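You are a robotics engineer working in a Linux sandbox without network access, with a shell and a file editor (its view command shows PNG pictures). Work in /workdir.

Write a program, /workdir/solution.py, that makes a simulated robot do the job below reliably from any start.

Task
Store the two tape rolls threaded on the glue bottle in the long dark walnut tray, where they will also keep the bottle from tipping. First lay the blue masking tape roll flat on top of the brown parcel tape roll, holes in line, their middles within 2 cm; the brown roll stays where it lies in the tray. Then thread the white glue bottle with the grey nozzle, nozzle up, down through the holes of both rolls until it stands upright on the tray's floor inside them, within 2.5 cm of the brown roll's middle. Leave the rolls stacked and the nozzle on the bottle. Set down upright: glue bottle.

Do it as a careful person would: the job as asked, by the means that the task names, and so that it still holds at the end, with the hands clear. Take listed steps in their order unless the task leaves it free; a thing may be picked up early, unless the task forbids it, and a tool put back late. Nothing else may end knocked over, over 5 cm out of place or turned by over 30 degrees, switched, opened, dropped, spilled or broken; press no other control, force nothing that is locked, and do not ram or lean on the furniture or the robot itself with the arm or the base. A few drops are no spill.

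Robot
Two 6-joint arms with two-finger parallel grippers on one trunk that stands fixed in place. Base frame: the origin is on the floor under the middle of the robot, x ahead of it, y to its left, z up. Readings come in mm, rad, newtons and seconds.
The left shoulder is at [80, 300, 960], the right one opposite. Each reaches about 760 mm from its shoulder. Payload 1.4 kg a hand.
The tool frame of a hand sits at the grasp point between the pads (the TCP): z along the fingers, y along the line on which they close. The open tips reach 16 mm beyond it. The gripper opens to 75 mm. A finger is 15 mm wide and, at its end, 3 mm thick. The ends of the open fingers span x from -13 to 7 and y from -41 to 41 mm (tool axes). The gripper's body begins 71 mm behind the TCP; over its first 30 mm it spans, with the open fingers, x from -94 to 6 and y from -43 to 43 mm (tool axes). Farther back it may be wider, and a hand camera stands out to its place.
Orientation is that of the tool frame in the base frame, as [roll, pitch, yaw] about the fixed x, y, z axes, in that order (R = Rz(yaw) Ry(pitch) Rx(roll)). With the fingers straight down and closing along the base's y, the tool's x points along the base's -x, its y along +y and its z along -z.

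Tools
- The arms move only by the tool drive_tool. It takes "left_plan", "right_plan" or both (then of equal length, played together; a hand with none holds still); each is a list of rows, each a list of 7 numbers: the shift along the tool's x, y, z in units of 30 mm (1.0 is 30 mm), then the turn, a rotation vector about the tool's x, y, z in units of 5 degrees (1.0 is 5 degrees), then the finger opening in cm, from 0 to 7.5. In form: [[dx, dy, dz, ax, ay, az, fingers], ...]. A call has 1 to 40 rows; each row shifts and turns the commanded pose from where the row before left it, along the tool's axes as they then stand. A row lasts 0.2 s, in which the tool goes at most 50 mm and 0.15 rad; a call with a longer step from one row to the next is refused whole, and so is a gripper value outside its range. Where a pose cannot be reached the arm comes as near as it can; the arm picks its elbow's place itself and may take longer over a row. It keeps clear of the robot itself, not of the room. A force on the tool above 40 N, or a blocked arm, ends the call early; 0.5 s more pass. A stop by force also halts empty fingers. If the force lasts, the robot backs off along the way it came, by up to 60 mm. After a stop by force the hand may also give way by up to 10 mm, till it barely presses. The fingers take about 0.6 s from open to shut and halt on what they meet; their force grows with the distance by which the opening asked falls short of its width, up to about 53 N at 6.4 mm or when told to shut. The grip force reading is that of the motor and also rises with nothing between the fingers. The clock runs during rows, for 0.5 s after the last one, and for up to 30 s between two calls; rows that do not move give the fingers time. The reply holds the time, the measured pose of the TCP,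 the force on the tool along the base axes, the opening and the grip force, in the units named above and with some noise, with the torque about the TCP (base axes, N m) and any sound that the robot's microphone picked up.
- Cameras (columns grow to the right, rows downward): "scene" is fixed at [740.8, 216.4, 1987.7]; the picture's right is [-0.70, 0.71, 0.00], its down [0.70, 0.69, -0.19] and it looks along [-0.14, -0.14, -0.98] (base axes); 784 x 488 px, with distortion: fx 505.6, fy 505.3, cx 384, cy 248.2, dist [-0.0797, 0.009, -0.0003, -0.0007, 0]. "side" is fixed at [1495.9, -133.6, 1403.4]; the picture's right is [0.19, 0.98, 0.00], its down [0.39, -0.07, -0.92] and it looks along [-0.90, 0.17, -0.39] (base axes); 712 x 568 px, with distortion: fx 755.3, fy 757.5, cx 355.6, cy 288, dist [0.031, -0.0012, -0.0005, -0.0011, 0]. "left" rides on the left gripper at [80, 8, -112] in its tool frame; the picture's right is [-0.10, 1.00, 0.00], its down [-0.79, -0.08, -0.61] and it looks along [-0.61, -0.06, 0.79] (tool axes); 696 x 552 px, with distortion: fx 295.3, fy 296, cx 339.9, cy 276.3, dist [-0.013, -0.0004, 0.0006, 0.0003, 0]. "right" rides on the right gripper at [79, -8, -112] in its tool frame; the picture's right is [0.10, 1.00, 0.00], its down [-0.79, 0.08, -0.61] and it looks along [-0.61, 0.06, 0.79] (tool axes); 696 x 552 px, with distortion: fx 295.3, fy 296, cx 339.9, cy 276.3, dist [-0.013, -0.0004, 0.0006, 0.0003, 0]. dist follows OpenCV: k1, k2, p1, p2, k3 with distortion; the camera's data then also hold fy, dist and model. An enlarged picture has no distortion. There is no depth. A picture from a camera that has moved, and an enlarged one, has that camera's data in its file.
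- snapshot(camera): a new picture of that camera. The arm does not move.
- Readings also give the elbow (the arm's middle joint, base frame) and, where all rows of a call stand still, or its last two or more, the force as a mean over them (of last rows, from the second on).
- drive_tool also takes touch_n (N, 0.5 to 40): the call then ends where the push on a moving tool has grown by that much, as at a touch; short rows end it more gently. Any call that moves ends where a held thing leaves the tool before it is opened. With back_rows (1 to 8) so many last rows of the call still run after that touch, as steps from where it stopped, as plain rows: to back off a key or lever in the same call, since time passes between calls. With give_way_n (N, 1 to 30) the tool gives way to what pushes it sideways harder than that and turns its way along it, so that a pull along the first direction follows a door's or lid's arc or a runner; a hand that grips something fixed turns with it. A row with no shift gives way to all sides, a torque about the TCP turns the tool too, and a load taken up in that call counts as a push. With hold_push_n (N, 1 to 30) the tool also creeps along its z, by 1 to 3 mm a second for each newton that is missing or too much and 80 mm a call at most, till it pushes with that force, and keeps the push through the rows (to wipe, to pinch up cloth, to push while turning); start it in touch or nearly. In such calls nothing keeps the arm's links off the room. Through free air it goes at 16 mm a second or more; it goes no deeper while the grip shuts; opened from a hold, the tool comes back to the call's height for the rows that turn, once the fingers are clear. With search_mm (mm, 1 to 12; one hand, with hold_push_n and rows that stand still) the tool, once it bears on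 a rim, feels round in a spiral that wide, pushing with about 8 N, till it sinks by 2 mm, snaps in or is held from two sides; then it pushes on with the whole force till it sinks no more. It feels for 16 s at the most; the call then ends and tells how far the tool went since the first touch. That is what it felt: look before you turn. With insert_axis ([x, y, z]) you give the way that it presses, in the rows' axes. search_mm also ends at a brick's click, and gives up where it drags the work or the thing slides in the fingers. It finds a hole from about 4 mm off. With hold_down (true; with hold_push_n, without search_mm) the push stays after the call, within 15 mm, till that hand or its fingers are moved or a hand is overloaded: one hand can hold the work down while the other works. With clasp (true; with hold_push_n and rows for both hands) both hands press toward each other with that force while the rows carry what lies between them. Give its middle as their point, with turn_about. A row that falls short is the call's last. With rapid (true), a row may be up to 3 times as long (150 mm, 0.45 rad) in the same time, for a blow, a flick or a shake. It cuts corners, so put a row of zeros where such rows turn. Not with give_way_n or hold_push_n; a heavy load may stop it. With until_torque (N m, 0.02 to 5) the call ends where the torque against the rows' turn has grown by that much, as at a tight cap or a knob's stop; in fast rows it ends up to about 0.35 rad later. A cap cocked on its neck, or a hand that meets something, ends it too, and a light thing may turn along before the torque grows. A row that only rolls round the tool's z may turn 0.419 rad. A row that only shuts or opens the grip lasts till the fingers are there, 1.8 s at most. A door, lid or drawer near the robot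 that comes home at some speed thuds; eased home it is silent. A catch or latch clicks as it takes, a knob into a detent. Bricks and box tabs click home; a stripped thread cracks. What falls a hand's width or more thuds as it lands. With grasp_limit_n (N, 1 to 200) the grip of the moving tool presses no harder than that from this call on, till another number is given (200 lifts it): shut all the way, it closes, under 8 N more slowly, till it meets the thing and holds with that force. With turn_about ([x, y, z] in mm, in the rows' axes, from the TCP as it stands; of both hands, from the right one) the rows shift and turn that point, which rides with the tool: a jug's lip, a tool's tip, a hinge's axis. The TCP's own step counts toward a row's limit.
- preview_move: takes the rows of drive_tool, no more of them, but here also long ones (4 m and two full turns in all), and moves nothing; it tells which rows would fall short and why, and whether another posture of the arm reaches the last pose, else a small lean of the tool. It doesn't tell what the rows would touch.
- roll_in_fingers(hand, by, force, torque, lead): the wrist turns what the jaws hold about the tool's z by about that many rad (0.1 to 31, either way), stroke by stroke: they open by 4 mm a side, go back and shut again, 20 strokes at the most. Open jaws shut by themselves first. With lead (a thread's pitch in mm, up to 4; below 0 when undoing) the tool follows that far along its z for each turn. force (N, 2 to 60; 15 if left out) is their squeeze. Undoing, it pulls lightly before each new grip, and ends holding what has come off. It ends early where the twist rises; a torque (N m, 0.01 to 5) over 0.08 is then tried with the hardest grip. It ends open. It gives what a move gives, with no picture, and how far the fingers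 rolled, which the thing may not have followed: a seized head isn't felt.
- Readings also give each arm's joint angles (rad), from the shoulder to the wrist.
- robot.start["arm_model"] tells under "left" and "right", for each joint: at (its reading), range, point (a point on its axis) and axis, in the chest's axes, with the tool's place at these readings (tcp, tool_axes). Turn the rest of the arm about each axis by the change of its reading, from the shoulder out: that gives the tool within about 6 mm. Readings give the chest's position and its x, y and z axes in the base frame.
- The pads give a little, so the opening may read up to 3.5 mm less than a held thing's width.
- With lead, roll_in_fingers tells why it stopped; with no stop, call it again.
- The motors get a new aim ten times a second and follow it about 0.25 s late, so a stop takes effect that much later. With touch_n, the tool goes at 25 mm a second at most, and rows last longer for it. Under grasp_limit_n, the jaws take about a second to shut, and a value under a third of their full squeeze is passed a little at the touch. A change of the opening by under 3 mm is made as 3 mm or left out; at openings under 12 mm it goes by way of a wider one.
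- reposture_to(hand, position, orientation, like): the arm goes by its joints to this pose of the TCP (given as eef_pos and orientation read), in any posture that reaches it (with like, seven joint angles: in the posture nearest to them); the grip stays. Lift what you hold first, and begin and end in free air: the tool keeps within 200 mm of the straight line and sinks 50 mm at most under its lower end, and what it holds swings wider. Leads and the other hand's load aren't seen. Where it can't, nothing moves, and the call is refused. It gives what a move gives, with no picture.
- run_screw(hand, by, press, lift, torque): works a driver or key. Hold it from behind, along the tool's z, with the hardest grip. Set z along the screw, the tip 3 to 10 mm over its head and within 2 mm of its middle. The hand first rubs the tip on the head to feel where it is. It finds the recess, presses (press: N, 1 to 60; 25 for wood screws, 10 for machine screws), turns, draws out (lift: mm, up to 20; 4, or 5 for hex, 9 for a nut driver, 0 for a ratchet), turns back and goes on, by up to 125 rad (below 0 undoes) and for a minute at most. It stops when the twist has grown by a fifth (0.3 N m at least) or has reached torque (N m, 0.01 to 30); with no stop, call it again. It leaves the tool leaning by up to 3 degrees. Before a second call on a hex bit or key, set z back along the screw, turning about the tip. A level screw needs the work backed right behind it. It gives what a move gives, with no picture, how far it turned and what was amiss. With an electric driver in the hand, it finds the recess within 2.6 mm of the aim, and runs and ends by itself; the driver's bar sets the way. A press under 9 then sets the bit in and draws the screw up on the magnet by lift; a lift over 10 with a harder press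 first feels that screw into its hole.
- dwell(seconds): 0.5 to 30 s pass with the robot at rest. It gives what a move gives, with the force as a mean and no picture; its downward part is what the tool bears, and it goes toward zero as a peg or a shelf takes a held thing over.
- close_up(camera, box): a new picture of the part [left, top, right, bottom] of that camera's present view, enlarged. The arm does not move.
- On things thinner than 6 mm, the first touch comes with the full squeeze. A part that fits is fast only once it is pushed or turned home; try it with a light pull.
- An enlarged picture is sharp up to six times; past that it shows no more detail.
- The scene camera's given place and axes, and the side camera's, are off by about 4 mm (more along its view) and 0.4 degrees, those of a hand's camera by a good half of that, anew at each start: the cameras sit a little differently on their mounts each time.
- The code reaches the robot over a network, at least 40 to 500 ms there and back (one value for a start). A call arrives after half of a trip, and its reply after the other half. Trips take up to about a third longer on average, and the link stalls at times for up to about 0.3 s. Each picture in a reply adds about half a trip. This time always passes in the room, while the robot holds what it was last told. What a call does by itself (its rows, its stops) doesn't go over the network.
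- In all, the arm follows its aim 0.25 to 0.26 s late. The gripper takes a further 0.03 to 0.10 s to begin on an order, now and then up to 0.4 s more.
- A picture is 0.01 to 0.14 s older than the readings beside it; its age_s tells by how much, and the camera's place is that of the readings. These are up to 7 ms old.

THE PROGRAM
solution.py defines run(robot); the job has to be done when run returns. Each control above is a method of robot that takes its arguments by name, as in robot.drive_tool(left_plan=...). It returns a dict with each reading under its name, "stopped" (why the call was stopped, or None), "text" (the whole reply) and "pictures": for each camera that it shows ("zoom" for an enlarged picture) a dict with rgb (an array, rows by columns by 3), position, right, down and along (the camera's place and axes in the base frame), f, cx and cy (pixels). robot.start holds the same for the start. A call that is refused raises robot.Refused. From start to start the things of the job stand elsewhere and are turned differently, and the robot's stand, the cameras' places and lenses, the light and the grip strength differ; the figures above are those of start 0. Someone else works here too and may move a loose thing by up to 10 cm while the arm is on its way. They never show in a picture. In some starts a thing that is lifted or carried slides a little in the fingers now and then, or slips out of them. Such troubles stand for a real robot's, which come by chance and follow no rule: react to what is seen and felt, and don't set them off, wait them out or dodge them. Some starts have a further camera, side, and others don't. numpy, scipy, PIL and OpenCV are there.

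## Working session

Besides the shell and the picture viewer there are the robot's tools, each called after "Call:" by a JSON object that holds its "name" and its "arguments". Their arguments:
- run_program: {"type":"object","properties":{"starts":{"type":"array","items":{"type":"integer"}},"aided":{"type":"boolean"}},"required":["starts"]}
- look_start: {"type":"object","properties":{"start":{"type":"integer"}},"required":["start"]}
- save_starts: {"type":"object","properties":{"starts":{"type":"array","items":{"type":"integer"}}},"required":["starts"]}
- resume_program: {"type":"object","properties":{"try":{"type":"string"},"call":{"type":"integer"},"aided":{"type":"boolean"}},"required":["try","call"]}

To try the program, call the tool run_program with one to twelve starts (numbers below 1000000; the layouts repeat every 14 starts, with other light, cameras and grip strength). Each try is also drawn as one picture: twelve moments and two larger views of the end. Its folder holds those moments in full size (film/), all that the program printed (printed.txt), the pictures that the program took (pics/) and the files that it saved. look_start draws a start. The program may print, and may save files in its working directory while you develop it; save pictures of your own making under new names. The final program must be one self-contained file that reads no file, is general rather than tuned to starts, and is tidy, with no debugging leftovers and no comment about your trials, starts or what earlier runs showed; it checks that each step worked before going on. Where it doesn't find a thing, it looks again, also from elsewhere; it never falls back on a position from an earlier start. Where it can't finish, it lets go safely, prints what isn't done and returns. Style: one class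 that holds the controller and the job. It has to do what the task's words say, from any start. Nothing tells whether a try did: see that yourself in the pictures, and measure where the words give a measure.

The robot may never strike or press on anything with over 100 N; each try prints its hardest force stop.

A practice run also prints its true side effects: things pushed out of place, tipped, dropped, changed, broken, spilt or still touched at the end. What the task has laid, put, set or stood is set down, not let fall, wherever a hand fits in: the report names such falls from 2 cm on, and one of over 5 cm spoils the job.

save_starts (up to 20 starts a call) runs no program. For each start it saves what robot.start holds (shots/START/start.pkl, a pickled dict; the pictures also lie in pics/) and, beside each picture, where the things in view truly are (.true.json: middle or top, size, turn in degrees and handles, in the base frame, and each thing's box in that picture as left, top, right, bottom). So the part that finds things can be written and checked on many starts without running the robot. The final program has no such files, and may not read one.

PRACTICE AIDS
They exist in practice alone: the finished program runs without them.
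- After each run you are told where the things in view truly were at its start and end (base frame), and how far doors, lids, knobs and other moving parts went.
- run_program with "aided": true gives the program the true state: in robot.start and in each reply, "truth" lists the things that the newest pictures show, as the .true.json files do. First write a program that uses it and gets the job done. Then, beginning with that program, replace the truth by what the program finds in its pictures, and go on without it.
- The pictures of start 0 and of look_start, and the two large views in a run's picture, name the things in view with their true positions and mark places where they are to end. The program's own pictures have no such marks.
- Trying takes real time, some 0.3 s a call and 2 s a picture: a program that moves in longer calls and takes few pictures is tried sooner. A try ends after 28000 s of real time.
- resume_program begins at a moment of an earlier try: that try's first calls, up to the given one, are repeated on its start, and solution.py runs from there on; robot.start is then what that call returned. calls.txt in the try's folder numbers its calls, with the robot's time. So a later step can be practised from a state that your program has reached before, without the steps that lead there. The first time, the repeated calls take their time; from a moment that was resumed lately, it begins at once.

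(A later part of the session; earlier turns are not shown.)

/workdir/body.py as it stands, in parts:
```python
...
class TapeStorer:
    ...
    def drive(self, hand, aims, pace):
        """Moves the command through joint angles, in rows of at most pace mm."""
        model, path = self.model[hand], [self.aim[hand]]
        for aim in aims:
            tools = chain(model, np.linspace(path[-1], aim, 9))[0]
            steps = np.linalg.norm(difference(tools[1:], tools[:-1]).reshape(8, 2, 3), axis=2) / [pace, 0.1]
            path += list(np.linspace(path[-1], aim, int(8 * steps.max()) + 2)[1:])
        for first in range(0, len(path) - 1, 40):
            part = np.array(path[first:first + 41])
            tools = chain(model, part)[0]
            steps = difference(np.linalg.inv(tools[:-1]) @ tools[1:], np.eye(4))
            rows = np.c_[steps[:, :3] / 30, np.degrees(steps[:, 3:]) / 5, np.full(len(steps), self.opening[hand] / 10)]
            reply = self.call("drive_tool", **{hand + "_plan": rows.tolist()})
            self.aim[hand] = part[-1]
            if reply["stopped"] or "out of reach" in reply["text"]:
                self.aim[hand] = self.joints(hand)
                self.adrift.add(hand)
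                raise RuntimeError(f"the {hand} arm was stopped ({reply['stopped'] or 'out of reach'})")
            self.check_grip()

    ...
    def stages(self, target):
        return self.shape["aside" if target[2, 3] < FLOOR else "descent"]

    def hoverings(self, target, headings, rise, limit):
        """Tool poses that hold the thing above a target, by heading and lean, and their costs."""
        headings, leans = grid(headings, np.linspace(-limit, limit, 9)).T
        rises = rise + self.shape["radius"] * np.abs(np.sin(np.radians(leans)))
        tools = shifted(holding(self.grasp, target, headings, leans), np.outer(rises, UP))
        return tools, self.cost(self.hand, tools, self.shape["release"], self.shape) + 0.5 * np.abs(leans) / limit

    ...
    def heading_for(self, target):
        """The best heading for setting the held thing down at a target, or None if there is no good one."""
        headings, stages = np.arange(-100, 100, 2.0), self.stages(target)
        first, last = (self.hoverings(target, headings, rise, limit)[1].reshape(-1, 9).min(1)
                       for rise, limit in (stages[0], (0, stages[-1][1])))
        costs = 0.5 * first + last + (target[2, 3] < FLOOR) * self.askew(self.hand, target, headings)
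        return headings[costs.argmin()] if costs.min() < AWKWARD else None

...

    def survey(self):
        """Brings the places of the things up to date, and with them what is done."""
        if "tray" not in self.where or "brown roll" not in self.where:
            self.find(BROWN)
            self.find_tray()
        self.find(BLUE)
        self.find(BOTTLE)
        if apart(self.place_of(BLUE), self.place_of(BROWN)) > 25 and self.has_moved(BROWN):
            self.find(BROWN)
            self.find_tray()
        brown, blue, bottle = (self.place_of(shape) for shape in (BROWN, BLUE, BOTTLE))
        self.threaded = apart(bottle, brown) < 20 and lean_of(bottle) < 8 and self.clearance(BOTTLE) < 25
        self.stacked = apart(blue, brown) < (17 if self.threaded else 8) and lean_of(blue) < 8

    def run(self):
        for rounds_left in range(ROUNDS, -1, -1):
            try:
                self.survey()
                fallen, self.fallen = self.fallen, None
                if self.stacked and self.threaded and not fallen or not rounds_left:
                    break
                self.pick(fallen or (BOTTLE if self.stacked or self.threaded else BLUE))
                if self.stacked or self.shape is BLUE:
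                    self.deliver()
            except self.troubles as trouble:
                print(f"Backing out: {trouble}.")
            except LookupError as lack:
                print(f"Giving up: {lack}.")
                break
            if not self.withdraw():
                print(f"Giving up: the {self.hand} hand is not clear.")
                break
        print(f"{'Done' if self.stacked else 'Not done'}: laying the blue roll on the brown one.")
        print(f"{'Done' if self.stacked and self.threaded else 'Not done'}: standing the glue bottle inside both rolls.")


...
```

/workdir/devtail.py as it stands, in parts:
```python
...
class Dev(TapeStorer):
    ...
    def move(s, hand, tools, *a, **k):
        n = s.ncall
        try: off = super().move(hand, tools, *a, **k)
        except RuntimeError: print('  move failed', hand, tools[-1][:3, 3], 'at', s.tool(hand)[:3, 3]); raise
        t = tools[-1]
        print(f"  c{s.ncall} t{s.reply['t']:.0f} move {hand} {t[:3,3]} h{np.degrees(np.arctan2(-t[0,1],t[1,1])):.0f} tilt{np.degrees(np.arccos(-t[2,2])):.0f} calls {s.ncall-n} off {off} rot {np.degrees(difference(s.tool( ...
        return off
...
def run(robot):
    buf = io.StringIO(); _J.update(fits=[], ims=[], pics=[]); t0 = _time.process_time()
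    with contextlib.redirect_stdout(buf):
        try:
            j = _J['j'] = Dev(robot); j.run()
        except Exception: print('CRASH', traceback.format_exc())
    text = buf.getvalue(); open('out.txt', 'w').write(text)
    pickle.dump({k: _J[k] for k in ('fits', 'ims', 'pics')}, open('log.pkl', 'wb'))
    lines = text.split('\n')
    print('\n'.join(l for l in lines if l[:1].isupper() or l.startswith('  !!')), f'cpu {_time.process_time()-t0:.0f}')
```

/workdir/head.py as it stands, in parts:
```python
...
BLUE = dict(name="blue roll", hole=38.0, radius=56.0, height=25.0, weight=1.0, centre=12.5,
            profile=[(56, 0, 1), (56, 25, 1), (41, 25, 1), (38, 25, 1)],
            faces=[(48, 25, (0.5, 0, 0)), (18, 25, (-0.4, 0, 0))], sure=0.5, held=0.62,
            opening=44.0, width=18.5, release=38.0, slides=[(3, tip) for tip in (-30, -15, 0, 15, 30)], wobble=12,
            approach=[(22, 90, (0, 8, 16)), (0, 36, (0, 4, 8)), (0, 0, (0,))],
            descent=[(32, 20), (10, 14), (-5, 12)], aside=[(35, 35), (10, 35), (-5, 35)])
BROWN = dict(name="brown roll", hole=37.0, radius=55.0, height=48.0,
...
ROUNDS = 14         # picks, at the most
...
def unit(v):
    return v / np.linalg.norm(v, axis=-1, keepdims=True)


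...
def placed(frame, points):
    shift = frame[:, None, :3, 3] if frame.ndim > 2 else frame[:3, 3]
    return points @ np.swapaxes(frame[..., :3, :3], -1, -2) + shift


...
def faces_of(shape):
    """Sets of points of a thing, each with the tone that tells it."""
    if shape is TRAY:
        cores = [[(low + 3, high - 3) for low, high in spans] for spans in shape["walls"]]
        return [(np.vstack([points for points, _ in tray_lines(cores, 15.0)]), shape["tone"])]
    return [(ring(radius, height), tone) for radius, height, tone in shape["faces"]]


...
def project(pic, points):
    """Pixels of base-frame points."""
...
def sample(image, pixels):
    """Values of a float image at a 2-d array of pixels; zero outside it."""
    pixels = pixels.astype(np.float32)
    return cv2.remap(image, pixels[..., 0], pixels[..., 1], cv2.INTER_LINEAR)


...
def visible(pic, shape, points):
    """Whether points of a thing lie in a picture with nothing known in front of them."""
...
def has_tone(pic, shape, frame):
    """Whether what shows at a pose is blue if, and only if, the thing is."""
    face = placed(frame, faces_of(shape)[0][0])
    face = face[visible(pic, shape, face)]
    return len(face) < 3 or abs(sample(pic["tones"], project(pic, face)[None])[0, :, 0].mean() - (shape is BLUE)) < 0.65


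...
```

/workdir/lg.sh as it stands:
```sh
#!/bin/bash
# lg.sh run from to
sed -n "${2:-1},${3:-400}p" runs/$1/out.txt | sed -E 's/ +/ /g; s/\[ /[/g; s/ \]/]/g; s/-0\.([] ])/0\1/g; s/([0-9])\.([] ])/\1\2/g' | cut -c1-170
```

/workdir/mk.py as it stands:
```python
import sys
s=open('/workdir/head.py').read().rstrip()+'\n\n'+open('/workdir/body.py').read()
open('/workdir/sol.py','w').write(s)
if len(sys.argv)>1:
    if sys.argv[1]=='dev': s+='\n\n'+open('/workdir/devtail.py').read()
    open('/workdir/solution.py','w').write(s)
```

View /workdir/view/a.png

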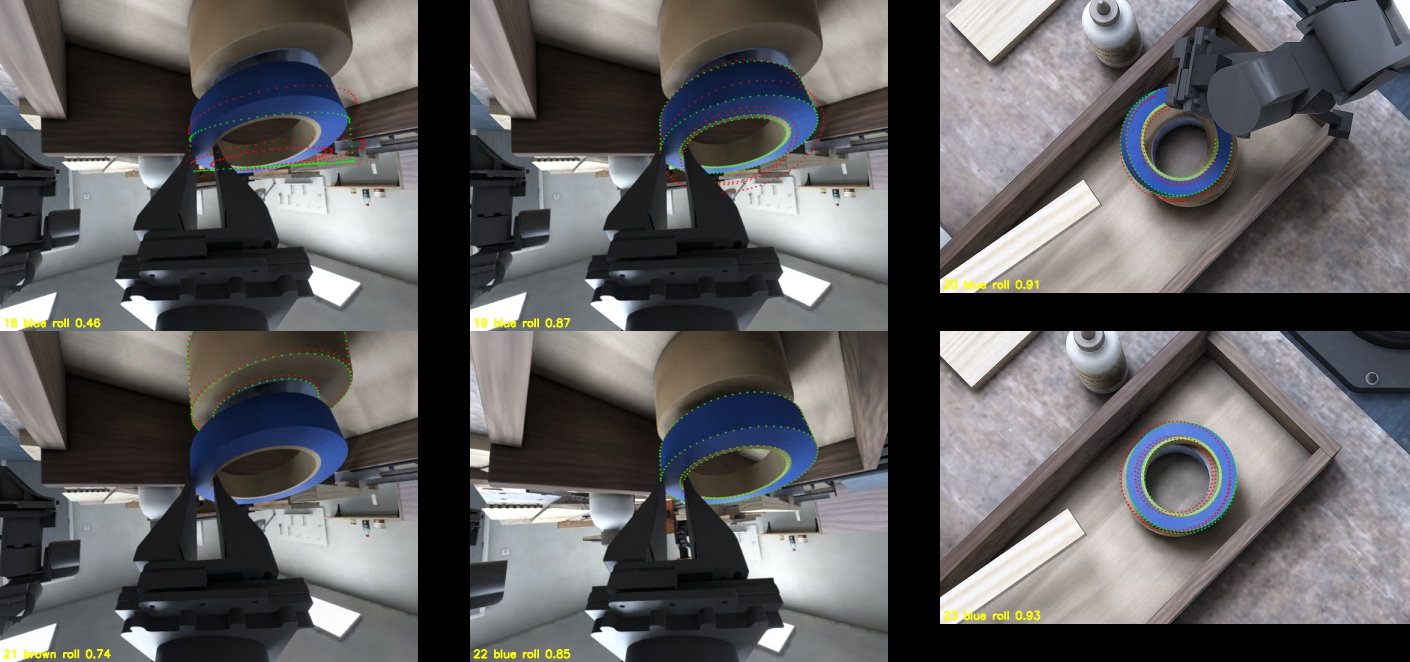

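```bash
cd /workdir && python3 - <<'EOF'
s=open('head.py').read()
s=s.replace('''    """Whether what shows at a pose is blue if, and only if, the thing is."""
    face = placed(frame, faces_of(shape)[0][0])
    face = face[visible(pic, shape, face)]
    return len(face) < 3 or abs(sample(pic["tones"], project(pic, face)[None])[0, :, 0].mean() - (shape is BLUE)) < 0.65
''','''    """Whether a thing's face, as far as it shows from above, is blue if and only if it should be."""
    face = placed(frame, faces_of(shape)[0][0])
    face = face[visible(pic, shape, face) & (unit(pic["pose"][:3, 3] - face) @ frame[:3, 2] > 0.55)]
    return len(face) < 6 or abs(sample(pic["tones"], project(pic, face)[None])[0, :, 0].mean() - (shape is BLUE)) < 0.65
''')
s=s.replace("descent=[(32, 20), (10, 14), (-5, 12)]","descent=[(32, 20), (10, 15), (-5, 14)]")
open('head.py','w').write(s)
s=open('body.py').read()
s=s.replace('''        first, last = (self.hoverings(target, headings, rise, limit)[1].reshape(-1, 9).min(1)
                       for rise, limit in (stages[0], (0, stages[-1][1])))
''','''        first, last = (self.hoverings(target, headings, *stages[end])[1].reshape(-1, 9).min(1) for end in (0, -1))
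''')
s=s.replace('''    def survey(self):
        """Brings the places of the things up to date, and with them what is done."""''','''    def survey(self, tolerance):
        """Brings the places of the things up to date, and with them what is done."""''')
s=s.replace("(17 if self.threaded else 8)","(17 if self.threaded else tolerance)")
s=s.replace('''        for rounds_left in range(ROUNDS, -1, -1):
            try:
                self.survey()
                fallen, self.fallen = self.fallen, None
                if self.stacked and self.threaded and not fallen or not rounds_left:''','''        for rounds in range(ROUNDS + 1):
            try:
                self.survey(tolerance=min(7 + rounds, 14))
                fallen, self.fallen = self.fallen, None
                if self.stacked and self.threaded and not fallen or rounds == ROUNDS:''')
s=s.replace('''raise RuntimeError(f"the {hand} arm was stopped ({reply['stopped'] or 'out of reach'})")''','''raise RuntimeError(reply["stopped"] or f"the {hand} arm fell short")''')
open('body.py','w').write(s)
s=open('devtail.py').read()
s=s.replace('''        print(f"  c{s.ncall} t{s.reply['t']:.0f} move {hand}''','''        if len(tools) > 1: print('   via', [x[:3, 3].round().tolist() for x in tools[:-1]])
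        print(f"  c{s.ncall} t{s.reply['t']:.0f} move {hand}''')
s=s.replace("if l[:1].isupper() or l.startswith('  !!'))","if l[:1].isupper() and not l.startswith('Done: lay'))").replace("print('\\n'.join(l for l in lines","print('\\n'.join(l[:90] for l in lines")
open('devtail.py','w').write(s)
EOF
python3 mk.py dev; tail -3 solution.py
```

```text
    pickle.dump({k: _J[k] for k in ('fits', 'ims', 'pics')}, open('log.pkl', 'wb'))
    lines = text.split('\n')
    print('\n'.join(l[:90] for l in lines if l[:1].isupper() and not l.startswith('Done: lay')), f'cpu {_time.process_time()-t0:.0f}')
```

Call:
{"name": "run_program", "arguments": {"starts": [6,8,9,11,12,13,14,15], "aided": true}}

```text
start 6: the program ran to its end; ended at 233 s after 139 calls; force stops 0; side effects: none; picture: runs/013_start6/film.png
truly, at the start (base frame, mm): masking tape middle [574.0, 257.0, 872.0], turned 2.0 degrees; parcel tape roll middle [658.0, 32.0, 890.0], turned 0.0 degrees; glue bottle middle [699.0, -131.0, 934.0], turned 133.0 degrees; walnut tray middle [758.0, 32.0, 909.0], turned 0.0 degrees; fibreboard offcut middle [561.0, -300.0, 884.0], turned 66.0 degrees; thin lath middle [564.0, -422.0, 866.0], turned 5.0 degrees; short plank middle [602.0, -238.0, 871.0], turned 0.0 degrees; spruce slat middle [602.0, -470.0, 865.0], turned 13.0 degrees; stained rail middle [652.0, -378.0, 871.0], turned 0.0 degrees; inner runner rail middle [645.0, -420.0, 892.0], slid to 0.0 (shut 0.0, open 140.0); drawer runner middle [646.0, -420.0, 891.0], turned -21.0 degrees; tapered strip middle [608.0, -530.0, 869.0], turned 6.0 degrees; squat block middle [735.0, -450.0, 873.0], turned 90.0 degrees; glue nozzle cap middle [699.0, -131.0, 1016.0], turned 133.0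 degrees; pine block middle [810.0, -473.0, 883.0], turned 0.0 degrees
truly, at the end (base frame, mm): masking tape middle [659.0, 33.0, 926.0], turned -67.0 degrees; parcel tape roll middle [658.0, 32.0, 890.0], turned 0.0 degrees; glue bottle middle [660.0, 33.0, 940.0], turned 161.0 degrees; walnut tray middle [758.0, 32.0, 908.0], turned 0.0 degrees; fibreboard offcut middle [561.0, -300.0, 884.0], turned 66.0 degrees; thin lath middle [564.0, -422.0, 866.0], turned 5.0 degrees; short plank middle [602.0, -238.0, 871.0], turned 0.0 degrees; spruce slat middle [602.0, -470.0, 865.0], turned 13.0 degrees; stained rail middle [652.0, -378.0, 871.0], turned 0.0 degrees; inner runner rail middle [645.0, -420.0, 892.0], slid to 0.0 (shut 0.0, open 140.0); drawer runner middle [646.0, -420.0, 891.0], turned -21.0 degrees; tapered strip middle [608.0, -530.0, 869.0], turned 6.0 degrees; glue nozzle cap middle [660.0, 33.0, 1022.0], turned 161.0 degrees
truly, parts that move: inner runner rail slides from 0 (shut) to 140 (open) mm: 0 at the start, 0 to 0 on the way, 0 at the end
Backing out: stopped in row 6 (left hand): the held thing left the tool; the commanded pos
Backing out: stopped in row 8 (right hand): the held thing left the tool; the commanded po
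Done: standing the glue bottle inside both rolls. cpu 45

start 8: the program ran to its end; ended at 144 s after 90 calls; force stops 0; side effects: none; picture: runs/013_start8/film.png
truly, at the start (base frame, mm): masking tape middle [600.0, 306.0, 872.0], turned -5.0 degrees; parcel tape roll middle [658.0, 32.0, 890.0], turned 0.0 degrees; glue bottle middle [600.0, -134.0, 934.0], turned 5.0 degrees; walnut tray middle [758.0, 32.0, 909.0], turned 0.0 degrees; fibreboard offcut middle [561.0, -300.0, 884.0], turned 66.0 degrees; thin lath middle [564.0, -422.0, 866.0], turned 5.0 degrees; short plank middle [602.0, -238.0, 871.0], turned 0.0 degrees; spruce slat middle [602.0, -470.0, 865.0], turned 13.0 degrees; stained rail middle [652.0, -378.0, 871.0], turned 0.0 degrees; inner runner rail middle [645.0, -420.0, 892.0], slid to 0.0 (shut 0.0, open 140.0); drawer runner middle [646.0, -420.0, 891.0], turned -21.0 degrees; glue nozzle cap middle [600.0, -134.0, 1016.0], turned 5.0 degrees; tapered strip middle [608.0, -530.0, 869.0], turned 6.0 degrees; squat block middle [735.0, -450.0, 873.0], turned 90.0 degrees; pine block middle [810.0, -473.0, 883.0], turned 0.0 degrees
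truly, at the end (base frame, mm): masking tape middle [660.0, 30.0, 926.0], turned -76.0 degrees; parcel tape roll middle [658.0, 32.0, 890.0], turned 0.0 degrees; glue bottle middle [661.0, 29.0, 940.0], turned 40.0 degrees; walnut tray middle [758.0, 32.0, 908.0], turned 0.0 degrees; fibreboard offcut middle [561.0, -300.0, 884.0], turned 66.0 degrees; thin lath middle [564.0, -422.0, 866.0], turned 5.0 degrees; short plank middle [602.0, -238.0, 871.0], turned 0.0 degrees; spruce slat middle [602.0, -470.0, 865.0], turned 13.0 degrees; stained rail middle [652.0, -378.0, 871.0], turned 0.0 degrees; inner runner rail middle [645.0, -420.0, 892.0], slid to 0.0 (shut 0.0, open 140.0); drawer runner middle [646.0, -420.0, 891.0], turned -21.0 degrees; tapered strip middle [608.0, -530.0, 869.0], turned 6.0 degrees; glue nozzle cap middle [661.0, 29.0, 1022.0], turned 40.0 degrees
truly, parts that move: inner runner rail slides from 0 (shut) to 140 (open) mm: 0 at the start, 0 to 0 on the way, 0 at the end
Done: standing the glue bottle inside both rolls. cpu 30

start 9: the program ran to its end; ended at 194 s after 153 calls; force stops 0; side effects: none; picture: runs/013_start9/film.png
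truly, at the start (base frame, mm): masking tape middle [568.0, 278.0, 872.0], turned -104.0 degrees; parcel tape roll middle [658.0, 32.0, 890.0], turned 0.0 degrees; glue bottle middle [614.0, -128.0, 934.0], turned -107.0 degrees; walnut tray middle [758.0, 32.0, 909.0], turned 0.0 degrees; fibreboard offcut middle [561.0, -300.0, 884.0], turned 66.0 degrees; thin lath middle [564.0, -422.0, 866.0], turned 5.0 degrees; short plank middle [602.0, -238.0, 871.0], turned 0.0 degrees; spruce slat middle [602.0, -470.0, 865.0], turned 13.0 degrees; stained rail middle [652.0, -378.0, 871.0], turned 0.0 degrees; inner runner rail middle [645.0, -420.0, 892.0], slid to 0.0 (shut 0.0, open 140.0); drawer runner middle [646.0, -420.0, 891.0], turned -21.0 degrees; glue nozzle cap middle [614.0, -128.0, 1016.0], turned -107.0 degrees; tapered strip middle [608.0, -530.0, 869.0], turned 6.0 degrees; squat block middle [735.0, -450.0, 873.0], turned 90.0 degrees
truly, at the end (base frame, mm): masking tape middle [656.0, 32.0, 926.0], turned -151.0 degrees; parcel tape roll middle [658.0, 32.0, 890.0], turned 0.0 degrees; glue bottle middle [661.0, 34.0, 940.0], turned -159.0 degrees; walnut tray middle [758.0, 32.0, 908.0], turned 0.0 degrees; fibreboard offcut middle [561.0, -300.0, 884.0], turned 66.0 degrees; thin lath middle [564.0, -422.0, 866.0], turned 5.0 degrees; short plank middle [602.0, -238.0, 871.0], turned 0.0 degrees; spruce slat middle [602.0, -470.0, 865.0], turned 13.0 degrees; stained rail middle [652.0, -378.0, 871.0], turned 0.0 degrees; inner runner rail middle [645.0, -420.0, 892.0], slid to 0.0 (shut 0.0, open 140.0); drawer runner middle [646.0, -420.0, 891.0], turned -21.0 degrees; tapered strip middle [608.0, -530.0, 869.0], turned 6.0 degrees;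 glue nozzle cap middle [661.0, 34.0, 1022.0], turned -159.0 degrees
truly, parts that move: inner runner rail slides from 0 (shut) to 140 (open) mm: 0 at the start, 0 to 0 on the way, 0 at the end
Backing out: stopped in row 7 (right hand): the held thing left the tool; the commanded po
Backing out: stopped in row 6 (right hand): the held thing left the tool; the commanded po
Done: standing the glue bottle inside both rolls. cpu 51

start 11: the program ran to its end; ended at 123 s after 95 calls; force stops 0; side effects: none; picture: runs/013_start11/film.png
truly, at the start (base frame, mm): masking tape middle [579.0, 264.0, 872.0], turned 150.0 degrees; parcel tape roll middle [658.0, 32.0, 890.0], turned 0.0 degrees; glue bottle middle [690.0, -137.0, 934.0], turned 70.0 degrees; walnut tray middle [758.0, 32.0, 909.0], turned 0.0 degrees; fibreboard offcut middle [561.0, -300.0, 884.0], turned 66.0 degrees; thin lath middle [564.0, -422.0, 866.0], turned 5.0 degrees; short plank middle [602.0, -238.0, 871.0], turned 0.0 degrees; stained rail middle [652.0, -378.0, 871.0], turned 0.0 degrees; spruce slat middle [602.0, -470.0, 865.0], turned 13.0 degrees; inner runner rail middle [645.0, -420.0, 892.0], slid to 0.0 (shut 0.0, open 140.0); drawer runner middle [646.0, -420.0, 891.0], turned -21.0 degrees; tapered strip middle [608.0, -530.0, 869.0], turned 6.0 degrees; glue nozzle cap middle [690.0, -137.0, 1016.0], turned 70.0 degrees; squat block middle [735.0, -450.0, 873.0], turned 90.0 degrees; pine block middle [810.0, -473.0, 883.0], turned 0.0 degrees
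truly, at the end (base frame, mm): masking tape middle [658.0, 35.0, 926.0], turned 85.0 degrees; parcel tape roll middle [658.0, 32.0, 890.0], turned 0.0 degrees; glue bottle middle [661.0, 34.0, 940.0], turned 114.0 degrees; walnut tray middle [758.0, 32.0, 908.0], turned 0.0 degrees; fibreboard offcut middle [561.0, -300.0, 884.0], turned 66.0 degrees; thin lath middle [564.0, -422.0, 866.0], turned 5.0 degrees; short plank middle [602.0, -238.0, 871.0], turned 0.0 degrees; spruce slat middle [602.0, -470.0, 865.0], turned 13.0 degrees; stained rail middle [652.0, -378.0, 871.0], turned 0.0 degrees; inner runner rail middle [645.0, -420.0, 892.0], slid to 0.0 (shut 0.0, open 140.0); drawer runner middle [646.0, -420.0, 891.0], turned -21.0 degrees; tapered strip middle [608.0, -530.0, 869.0], turned 6.0 degrees; glue nozzle cap middle [661.0, 34.0, 1022.0], turned 114.0 degrees
truly, parts that move: inner runner rail slides from 0 (shut) to 140 (open) mm: 0 at the start, 0 to 0 on the way, 0 at the end
Done: standing the glue bottle inside both rolls. cpu 30

start 12: the program ran to its end; ended at 151 s after 97 calls; force stops 0; side effects: none; picture: runs/013_start12/film.png
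truly, at the start (base frame, mm): masking tape middle [602.0, 298.0, 872.0], turned -77.0 degrees; parcel tape roll middle [658.0, 82.0, 890.0], turned 0.0 degrees; glue bottle middle [625.0, -65.0, 934.0], turned -73.0 degrees; walnut tray middle [758.0, 82.0, 909.0], turned 0.0 degrees; thin lath middle [564.0, -372.0, 866.0], turned 5.0 degrees; fibreboard offcut middle [561.0, -250.0, 884.0], turned 66.0 degrees; spruce slat middle [602.0, -420.0, 865.0], turned 13.0 degrees; short plank middle [602.0, -188.0, 871.0], turned 0.0 degrees; inner runner rail middle [645.0, -370.0, 892.0], slid to 0.0 (shut 0.0, open 140.0); stained rail middle [652.0, -328.0, 871.0], turned 0.0 degrees; drawer runner middle [646.0, -370.0, 891.0], turned -21.0 degrees; tapered strip middle [608.0, -480.0, 869.0], turned 6.0 degrees; glue nozzle cap middle [625.0, -65.0, 1016.0], turned -73.0 degrees; pine block middle [810.0, -423.0, 883.0], turned 0.0 degrees; clipped box side middle [763.0, -528.0, 902.0], turned -3.0 degrees
truly, at the end (base frame, mm): masking tape middle [661.0, 83.0, 926.0], turned -115.0 degrees; parcel tape roll middle [658.0, 82.0, 890.0], turned 0.0 degrees; glue bottle middle [662.0, 80.0, 940.0], turned -135.0 degrees; walnut tray middle [758.0, 82.0, 908.0], turned 0.0 degrees; thin lath middle [564.0, -372.0, 866.0], turned 5.0 degrees; fibreboard offcut middle [561.0, -250.0, 884.0], turned 66.0 degrees; spruce slat middle [602.0, -420.0, 865.0], turned 13.0 degrees; short plank middle [602.0, -188.0, 871.0], turned 0.0 degrees; inner runner rail middle [645.0, -370.0, 892.0], slid to 0.0 (shut 0.0, open 140.0); stained rail middle [652.0, -328.0, 871.0], turned 0.0 degrees; drawer runner middle [646.0, -370.0, 891.0], turned -21.0 degrees; tapered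 strip middle [608.0, -480.0, 869.0], turned 6.0 degrees; squat block middle [735.0, -400.0, 873.0], turned 90.0 degrees; glue nozzle cap middle [662.0, 80.0, 1022.0], turned -135.0 degrees; pine block middle [810.0, -423.0, 883.0], turned 0.0 degrees; clipped box side middle [763.0, -528.0, 902.0], turned -3.0 degrees
truly, parts that move: inner runner rail slides from 0 (shut) to 140 (open) mm: 0 at the start, 0 to 0 on the way, 0 at the end
Done: standing the glue bottle inside both rolls. cpu 29

start 13: the program ran to its end; ended at 209 s after 121 calls; force stops 0; side effects: none; picture: runs/013_start13/film.png
truly, at the start (base frame, mm): masking tape middle [532.0, 277.0, 872.0], turned -56.0 degrees; parcel tape roll middle [658.0, 32.0, 890.0], turned 0.0 degrees; glue bottle middle [655.0, -118.0, 934.0], turned -73.0 degrees; walnut tray middle [758.0, 32.0, 909.0], turned 0.0 degrees; fibreboard offcut middle [561.0, -300.0, 884.0], turned 66.0 degrees; thin lath middle [564.0, -422.0, 866.0], turned 5.0 degrees; short plank middle [602.0, -238.0, 871.0], turned 0.0 degrees; stained rail middle [652.0, -378.0, 871.0], turned 0.0 degrees; spruce slat middle [602.0, -470.0, 865.0], turned 13.0 degrees; inner runner rail middle [645.0, -420.0, 892.0], slid to 0.0 (shut 0.0, open 140.0); drawer runner middle [646.0, -420.0, 891.0], turned -21.0 degrees; tapered strip middle [608.0, -530.0, 869.0], turned 6.0 degrees; glue nozzle cap middle [655.0, -118.0, 1016.0], turned -73.0 degrees; squat block middle [735.0, -450.0, 873.0], turned 90.0 degrees; pine block middle [810.0, -473.0, 883.0], turned 0.0 degrees
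truly, at the end (base frame, mm): masking tape middle [656.0, 36.0, 926.0], turned -126.0 degrees; parcel tape roll middle [658.0, 32.0, 890.0], turned 0.0 degrees; glue bottle middle [663.0, 37.0, 940.0], turned -68.0 degrees; walnut tray middle [758.0, 32.0, 908.0], turned 0.0 degrees; fibreboard offcut middle [561.0, -300.0, 884.0], turned 66.0 degrees; thin lath middle [564.0, -422.0, 866.0], turned 5.0 degrees; short plank middle [602.0, -238.0, 871.0], turned 0.0 degrees; spruce slat middle [602.0, -470.0, 865.0], turned 13.0 degrees; stained rail middle [652.0, -378.0, 871.0], turned 0.0 degrees; inner runner rail middle [645.0, -420.0, 892.0], slid to 0.0 (shut 0.0, open 140.0); drawer runner middle [646.0, -420.0, 891.0], turned -21.0 degrees; tapered strip middle [608.0, -530.0, 869.0], turned 6.0 degrees; glue nozzle cap middle [663.0, 37.0, 1022.0], turned -68.0 degrees
truly, parts that move: inner runner rail slides from 0 (shut) to 140 (open) mm: 0 at the start, 0 to 0 on the way, 0 at the end
Backing out: stopped in row 7 (right hand): the held thing left the tool; the commanded po
Done: standing the glue bottle inside both rolls. cpu 40

start 14: the program ran to its end; ended at 122 s after 97 calls; force stops 0; side effects: none; picture: runs/013_start14/film.png
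truly, at the start (base frame, mm): masking tape middle [540.0, 316.0, 872.0], turned 53.0 degrees; parcel tape roll middle [658.0, 82.0, 890.0], turned 0.0 degrees; glue bottle middle [623.0, -67.0, 934.0], turned 106.0 degrees; walnut tray middle [758.0, 82.0, 909.0], turned 0.0 degrees; thin lath middle [564.0, -372.0, 866.0], turned 5.0 degrees; fibreboard offcut middle [561.0, -250.0, 884.0], turned 66.0 degrees; short plank middle [602.0, -188.0, 871.0], turned 0.0 degrees; spruce slat middle [602.0, -420.0, 865.0], turned 13.0 degrees; stained rail middle [652.0, -328.0, 871.0], turned 0.0 degrees; inner runner rail middle [645.0, -370.0, 892.0], slid to 0.0 (shut 0.0, open 140.0); drawer runner middle [646.0, -370.0, 891.0], turned -21.0 degrees; tapered strip middle [608.0, -480.0, 869.0], turned 6.0 degrees; glue nozzle cap middle [623.0, -67.0, 1016.0], turned 106.0 degrees; clipped box side middle [763.0, -528.0, 902.0], turned -3.0 degrees
truly, at the end (base frame, mm): masking tape middle [662.0, 83.0, 926.0], turned 6.0 degrees; parcel tape roll middle [658.0, 82.0, 890.0], turned 0.0 degrees; glue bottle middle [661.0, 84.0, 940.0], turned 135.0 degrees; walnut tray middle [758.0, 82.0, 908.0], turned 0.0 degrees; thin lath middle [564.0, -372.0, 866.0], turned 5.0 degrees; fibreboard offcut middle [561.0, -250.0, 884.0], turned 66.0 degrees; short plank middle [602.0, -188.0, 871.0], turned 0.0 degrees; spruce slat middle [602.0, -420.0, 865.0], turned 13.0 degrees; stained rail middle [652.0, -328.0, 871.0], turned 0.0 degrees; inner runner rail middle [645.0, -370.0, 892.0], slid to 0.0 (shut 0.0, open 140.0); drawer runner middle [646.0, -370.0, 891.0], turned -21.0 degrees; tapered strip middle [608.0, -480.0, 869.0], turned 6.0 degrees; squat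 block middle [735.0, -400.0, 873.0], turned 90.0 degrees; glue nozzle cap middle [661.0, 84.0, 1022.0], turned 135.0 degrees; pine block middle [810.0, -423.0, 883.0], turned 0.0 degrees; clipped box side middle [763.0, -528.0, 902.0], turned -3.0 degrees
truly, parts that move: inner runner rail slides from 0 (shut) to 140 (open) mm: 0 at the start, 0 to 0 on the way, 0 at the end
Done: standing the glue bottle inside both rolls. cpu 30

start 15: the program ran to its end; ended at 117 s after 95 calls; force stops 0; side effects: none; picture: runs/013_start15/film.png
truly, at the start (base frame, mm): masking tape middle [556.0, 258.0, 872.0], turned 83.0 degrees; parcel tape roll middle [658.0, 32.0, 890.0], turned 0.0 degrees; glue bottle middle [642.0, -124.0, 934.0], turned 17.0 degrees; walnut tray middle [758.0, 32.0, 909.0], turned 0.0 degrees; fibreboard offcut middle [561.0, -300.0, 884.0], turned 66.0 degrees; thin lath middle [564.0, -422.0, 866.0], turned 5.0 degrees; short plank middle [602.0, -238.0, 871.0], turned 0.0 degrees; spruce slat middle [602.0, -470.0, 865.0], turned 13.0 degrees; stained rail middle [652.0, -378.0, 871.0], turned 0.0 degrees; inner runner rail middle [645.0, -420.0, 892.0], slid to 0.0 (shut 0.0, open 140.0); drawer runner middle [646.0, -420.0, 891.0], turned -21.0 degrees; glue nozzle cap middle [642.0, -124.0, 1016.0], turned 17.0 degrees; tapered strip middle [608.0, -530.0, 869.0], turned 6.0 degrees
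truly, at the end (base frame, mm): masking tape middle [660.0, 33.0, 926.0], turned 21.0 degrees; parcel tape roll middle [658.0, 32.0, 890.0], turned 0.0 degrees; glue bottle middle [664.0, 33.0, 940.0], turned 61.0 degrees; walnut tray middle [758.0, 32.0, 908.0], turned 0.0 degrees; fibreboard offcut middle [561.0, -300.0, 884.0], turned 66.0 degrees; thin lath middle [564.0, -422.0, 866.0], turned 5.0 degrees; short plank middle [602.0, -238.0, 871.0], turned 0.0 degrees; spruce slat middle [602.0, -470.0, 865.0], turned 13.0 degrees; stained rail middle [652.0, -378.0, 871.0], turned 0.0 degrees; inner runner rail middle [645.0, -420.0, 892.0], slid to 0.0 (shut 0.0, open 140.0); drawer runner middle [646.0, -420.0, 891.0], turned -21.0 degrees; tapered strip middle [608.0, -530.0, 869.0], turned 6.0 degrees; glue nozzle cap middle [664.0, 33.0, 1022.0], turned 61.0 degrees; squat block middle [735.0, -450.0, 873.0], turned 90.0 degrees
truly, parts that move: inner runner rail slides from 0 (shut) to 140 (open) mm: 0 at the start, 0 to 0 on the way, 0 at the end
Done: standing the glue bottle inside both rolls. cpu 30
```

```bash
cd /workdir && cp sol.py good_v2.py; for r in 013_start6 013_start9 013_start13 012_start4; do echo == $r; ./lg.sh $r | grep -v "^ fit" | grep -A9 -B2 '!!' | grep -v -E "^(Backing|withdraw|empty_hand|retrace|release|regain|park)" | cut -c1-140; done
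```

```text
== 013_start6
 c22 fingers 0 -> 18.8 force 50.9
 grasp True gap 18.8 tilt 48 r 47 h 21 clear -0 vs truth [-1.7 8.1 -0.2] lean 0/0
 !! 24 drive_tool stopped in row 6 (left hand): the held thing left the tool; the commanded pose is now the measured one []
 move failed left [565.9 219.1 916.2] at [567.8 218.7 922.3]
 grasp False gap 0.0 tilt 48 r 47 h 21 clear 41 vs truth [-12.7 9.7 42] lean 1/0
 c26 fingers 38.0 -> 38.0 force 0.0
 c27 t42 move left [547.2 221.7 946.4] h-8 tilt49 calls 1 off [0.9 -1.4 2] rot [-0.1 -0.4 -0.2] F [8.7 0.5 -0.1] gap 38.0
--
 c83 fingers 0 -> 53.2 force 50.6
 grasp True gap 53.2 tilt 72 r 2 h 105 clear -0 vs truth [-2.8 9 0] lean 1/0
 !! 85 drive_tool stopped in row 8 (right hand): the held thing left the tool; the commanded pose is now the measured one []
 move failed right [695.3 -122 1000.3] at [700.5 -121.1 1027.6]
 grasp True gap 8.0 tilt 76 r 2 h 166 clear 1 vs truth [-3.9 7.4 0.7] lean 2/2
 c87 t140 move right [700.5 -121.1 1027.6] h24 tilt76 calls 1 off [0 0.1 0] rot [0 0.1 0] F [-2.6 -0.2 0.2] gap 8.0
 c88 fingers 73.0 -> 72.8 force 0.1
== 013_start9
 c65 fingers 0 -> 52.5 force 59.9
 grasp True gap 52.5 tilt 73 r 5 h 105 clear -1 vs truth [11.2 2.2 -0.9] lean 1/0
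 !! 67 drive_tool stopped in row 7 (right hand): the held thing left the tool; the commanded pose is now the measured one []
 move failed right [621.1 -128.2 999.7] at [629.4 -126.7 1030.9]
 grasp True gap 9.3 tilt 78 r 2 h 169 clear 0 vs truth [11.4 2.5 0.8] lean 3/3
 c69 t80 move right [629.4 -126.7 1030.9] h24 tilt77 calls 1 off [-0.4 1 0.3] rot [0 0 0.1] F [-0.2 0.9 0.1] gap 9.3
 c70 fingers 73.0 -> 72.5 force 0.0
--
 c94 fingers 0 -> 53.1 force 59.8
 grasp True gap 53.1 tilt 76 r 5 h 106 clear 1 vs truth [11.6 1.7 0.8] lean 1/1
 !! 96 drive_tool stopped in row 6 (right hand): the held thing left the tool; the commanded pose is now the measured one []
 move failed right [625.2 -135.4 1001.4] at [631.2 -132.3 1032.1]
 grasp True gap 7.2 tilt 81 r 6 h 171 clear 1 vs truth [12.3 3.6 1.2] lean 0/0
 c98 t116 move right [631.2 -132.3 1032.1] h20 tilt81 calls 1 off [0.1 -0.3 -0.3] rot [-0.1 0.1 -0.1] F [0.2 -0.9 0] gap 7.0
 c99 fingers 73.0 -> 73.4 force 0.1
== 013_start13
 c67 fingers 0 -> 53.4 force 58.7
 grasp True gap 53.4 tilt 72 r 3 h 105 clear -0 vs truth [1.7 1.6 -0.1] lean 1/1
 !! 69 drive_tool stopped in row 7 (right hand): the held thing left the tool; the commanded pose is now the measured one []
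 move failed right [657.2 -117.6 1000.3] at [662.5 -116.8 1025.4]
 grasp True gap 9.4 tilt 76 r 7 h 165 clear -0 vs truth [1.6 1.4 0] lean 3/3
 c71 t118 move right [662.5 -116.8 1025.4] h48 tilt75 calls 1 off [-0.1 0.1 0.1] rot [0 0 -0.1] F [-1.8 -0.8 -0.5] gap 9.4
 c72 fingers 73.0 -> 72.9 force 0.0
== 012_start4
 c37 fingers 0 -> 18.7 force 59.6
 grasp True gap 18.7 tilt 44 r 42 h 17 clear 0 vs truth [2.9 15.7 -0.1] lean 0/0
 !! 39 drive_tool stopped in row 6 (left hand): the held thing left the tool; the commanded pose is now the measured one []
 move failed left [642.4 316.9 912.1] at [647.3 317.5 918.7]
 grasp False gap 0.0 tilt 44 r 42 h 17 clear 41 vs truth [5.8 17.3 42.5] lean 1/0
 c41 fingers 38.0 -> 38.1 force 0.1
 c42 t46 move left [627.3 318.6 943.7] h-4 tilt45 calls 1 off [0.2 0.2 -1] rot [0 -0.1 0.3] F [7.1 0 0.3] gap 38.1
--
 c105 fingers 0 -> 52.4 force 58.5
 grasp True gap 52.4 tilt 69 r 3 h 108 clear -0 vs truth [0.9 14.2 0.1] lean 1/0
 !! 107 drive_tool stopped in row 6 (left hand): the held thing left the tool; the commanded pose is now the measured one []
 move failed left [614.2 -54.8 1002.9] at [619.7 -58.7 1029.8]
 grasp True gap 5.8 tilt 72 r 9 h 169 clear -0 vs truth [1.1 13.1 -0.5] lean 2/2
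 c109 t124 move left [619.7 -58.7 1029.8] h-4 tilt72 calls 1 off [0 0 0] rot [0 0 0] F [-1.4 1.4 -0.5] gap 5.8
 c110 fingers 73.0 -> 72.8 force 0.1
```

```bash
cd /workdir && python3 mk.py final && awk 'length>120{print FILENAME": "FNR": "length}' solution.py; wc -l solution.py
```

```text
solution.py: 1127: 121
1131 solution.py
```

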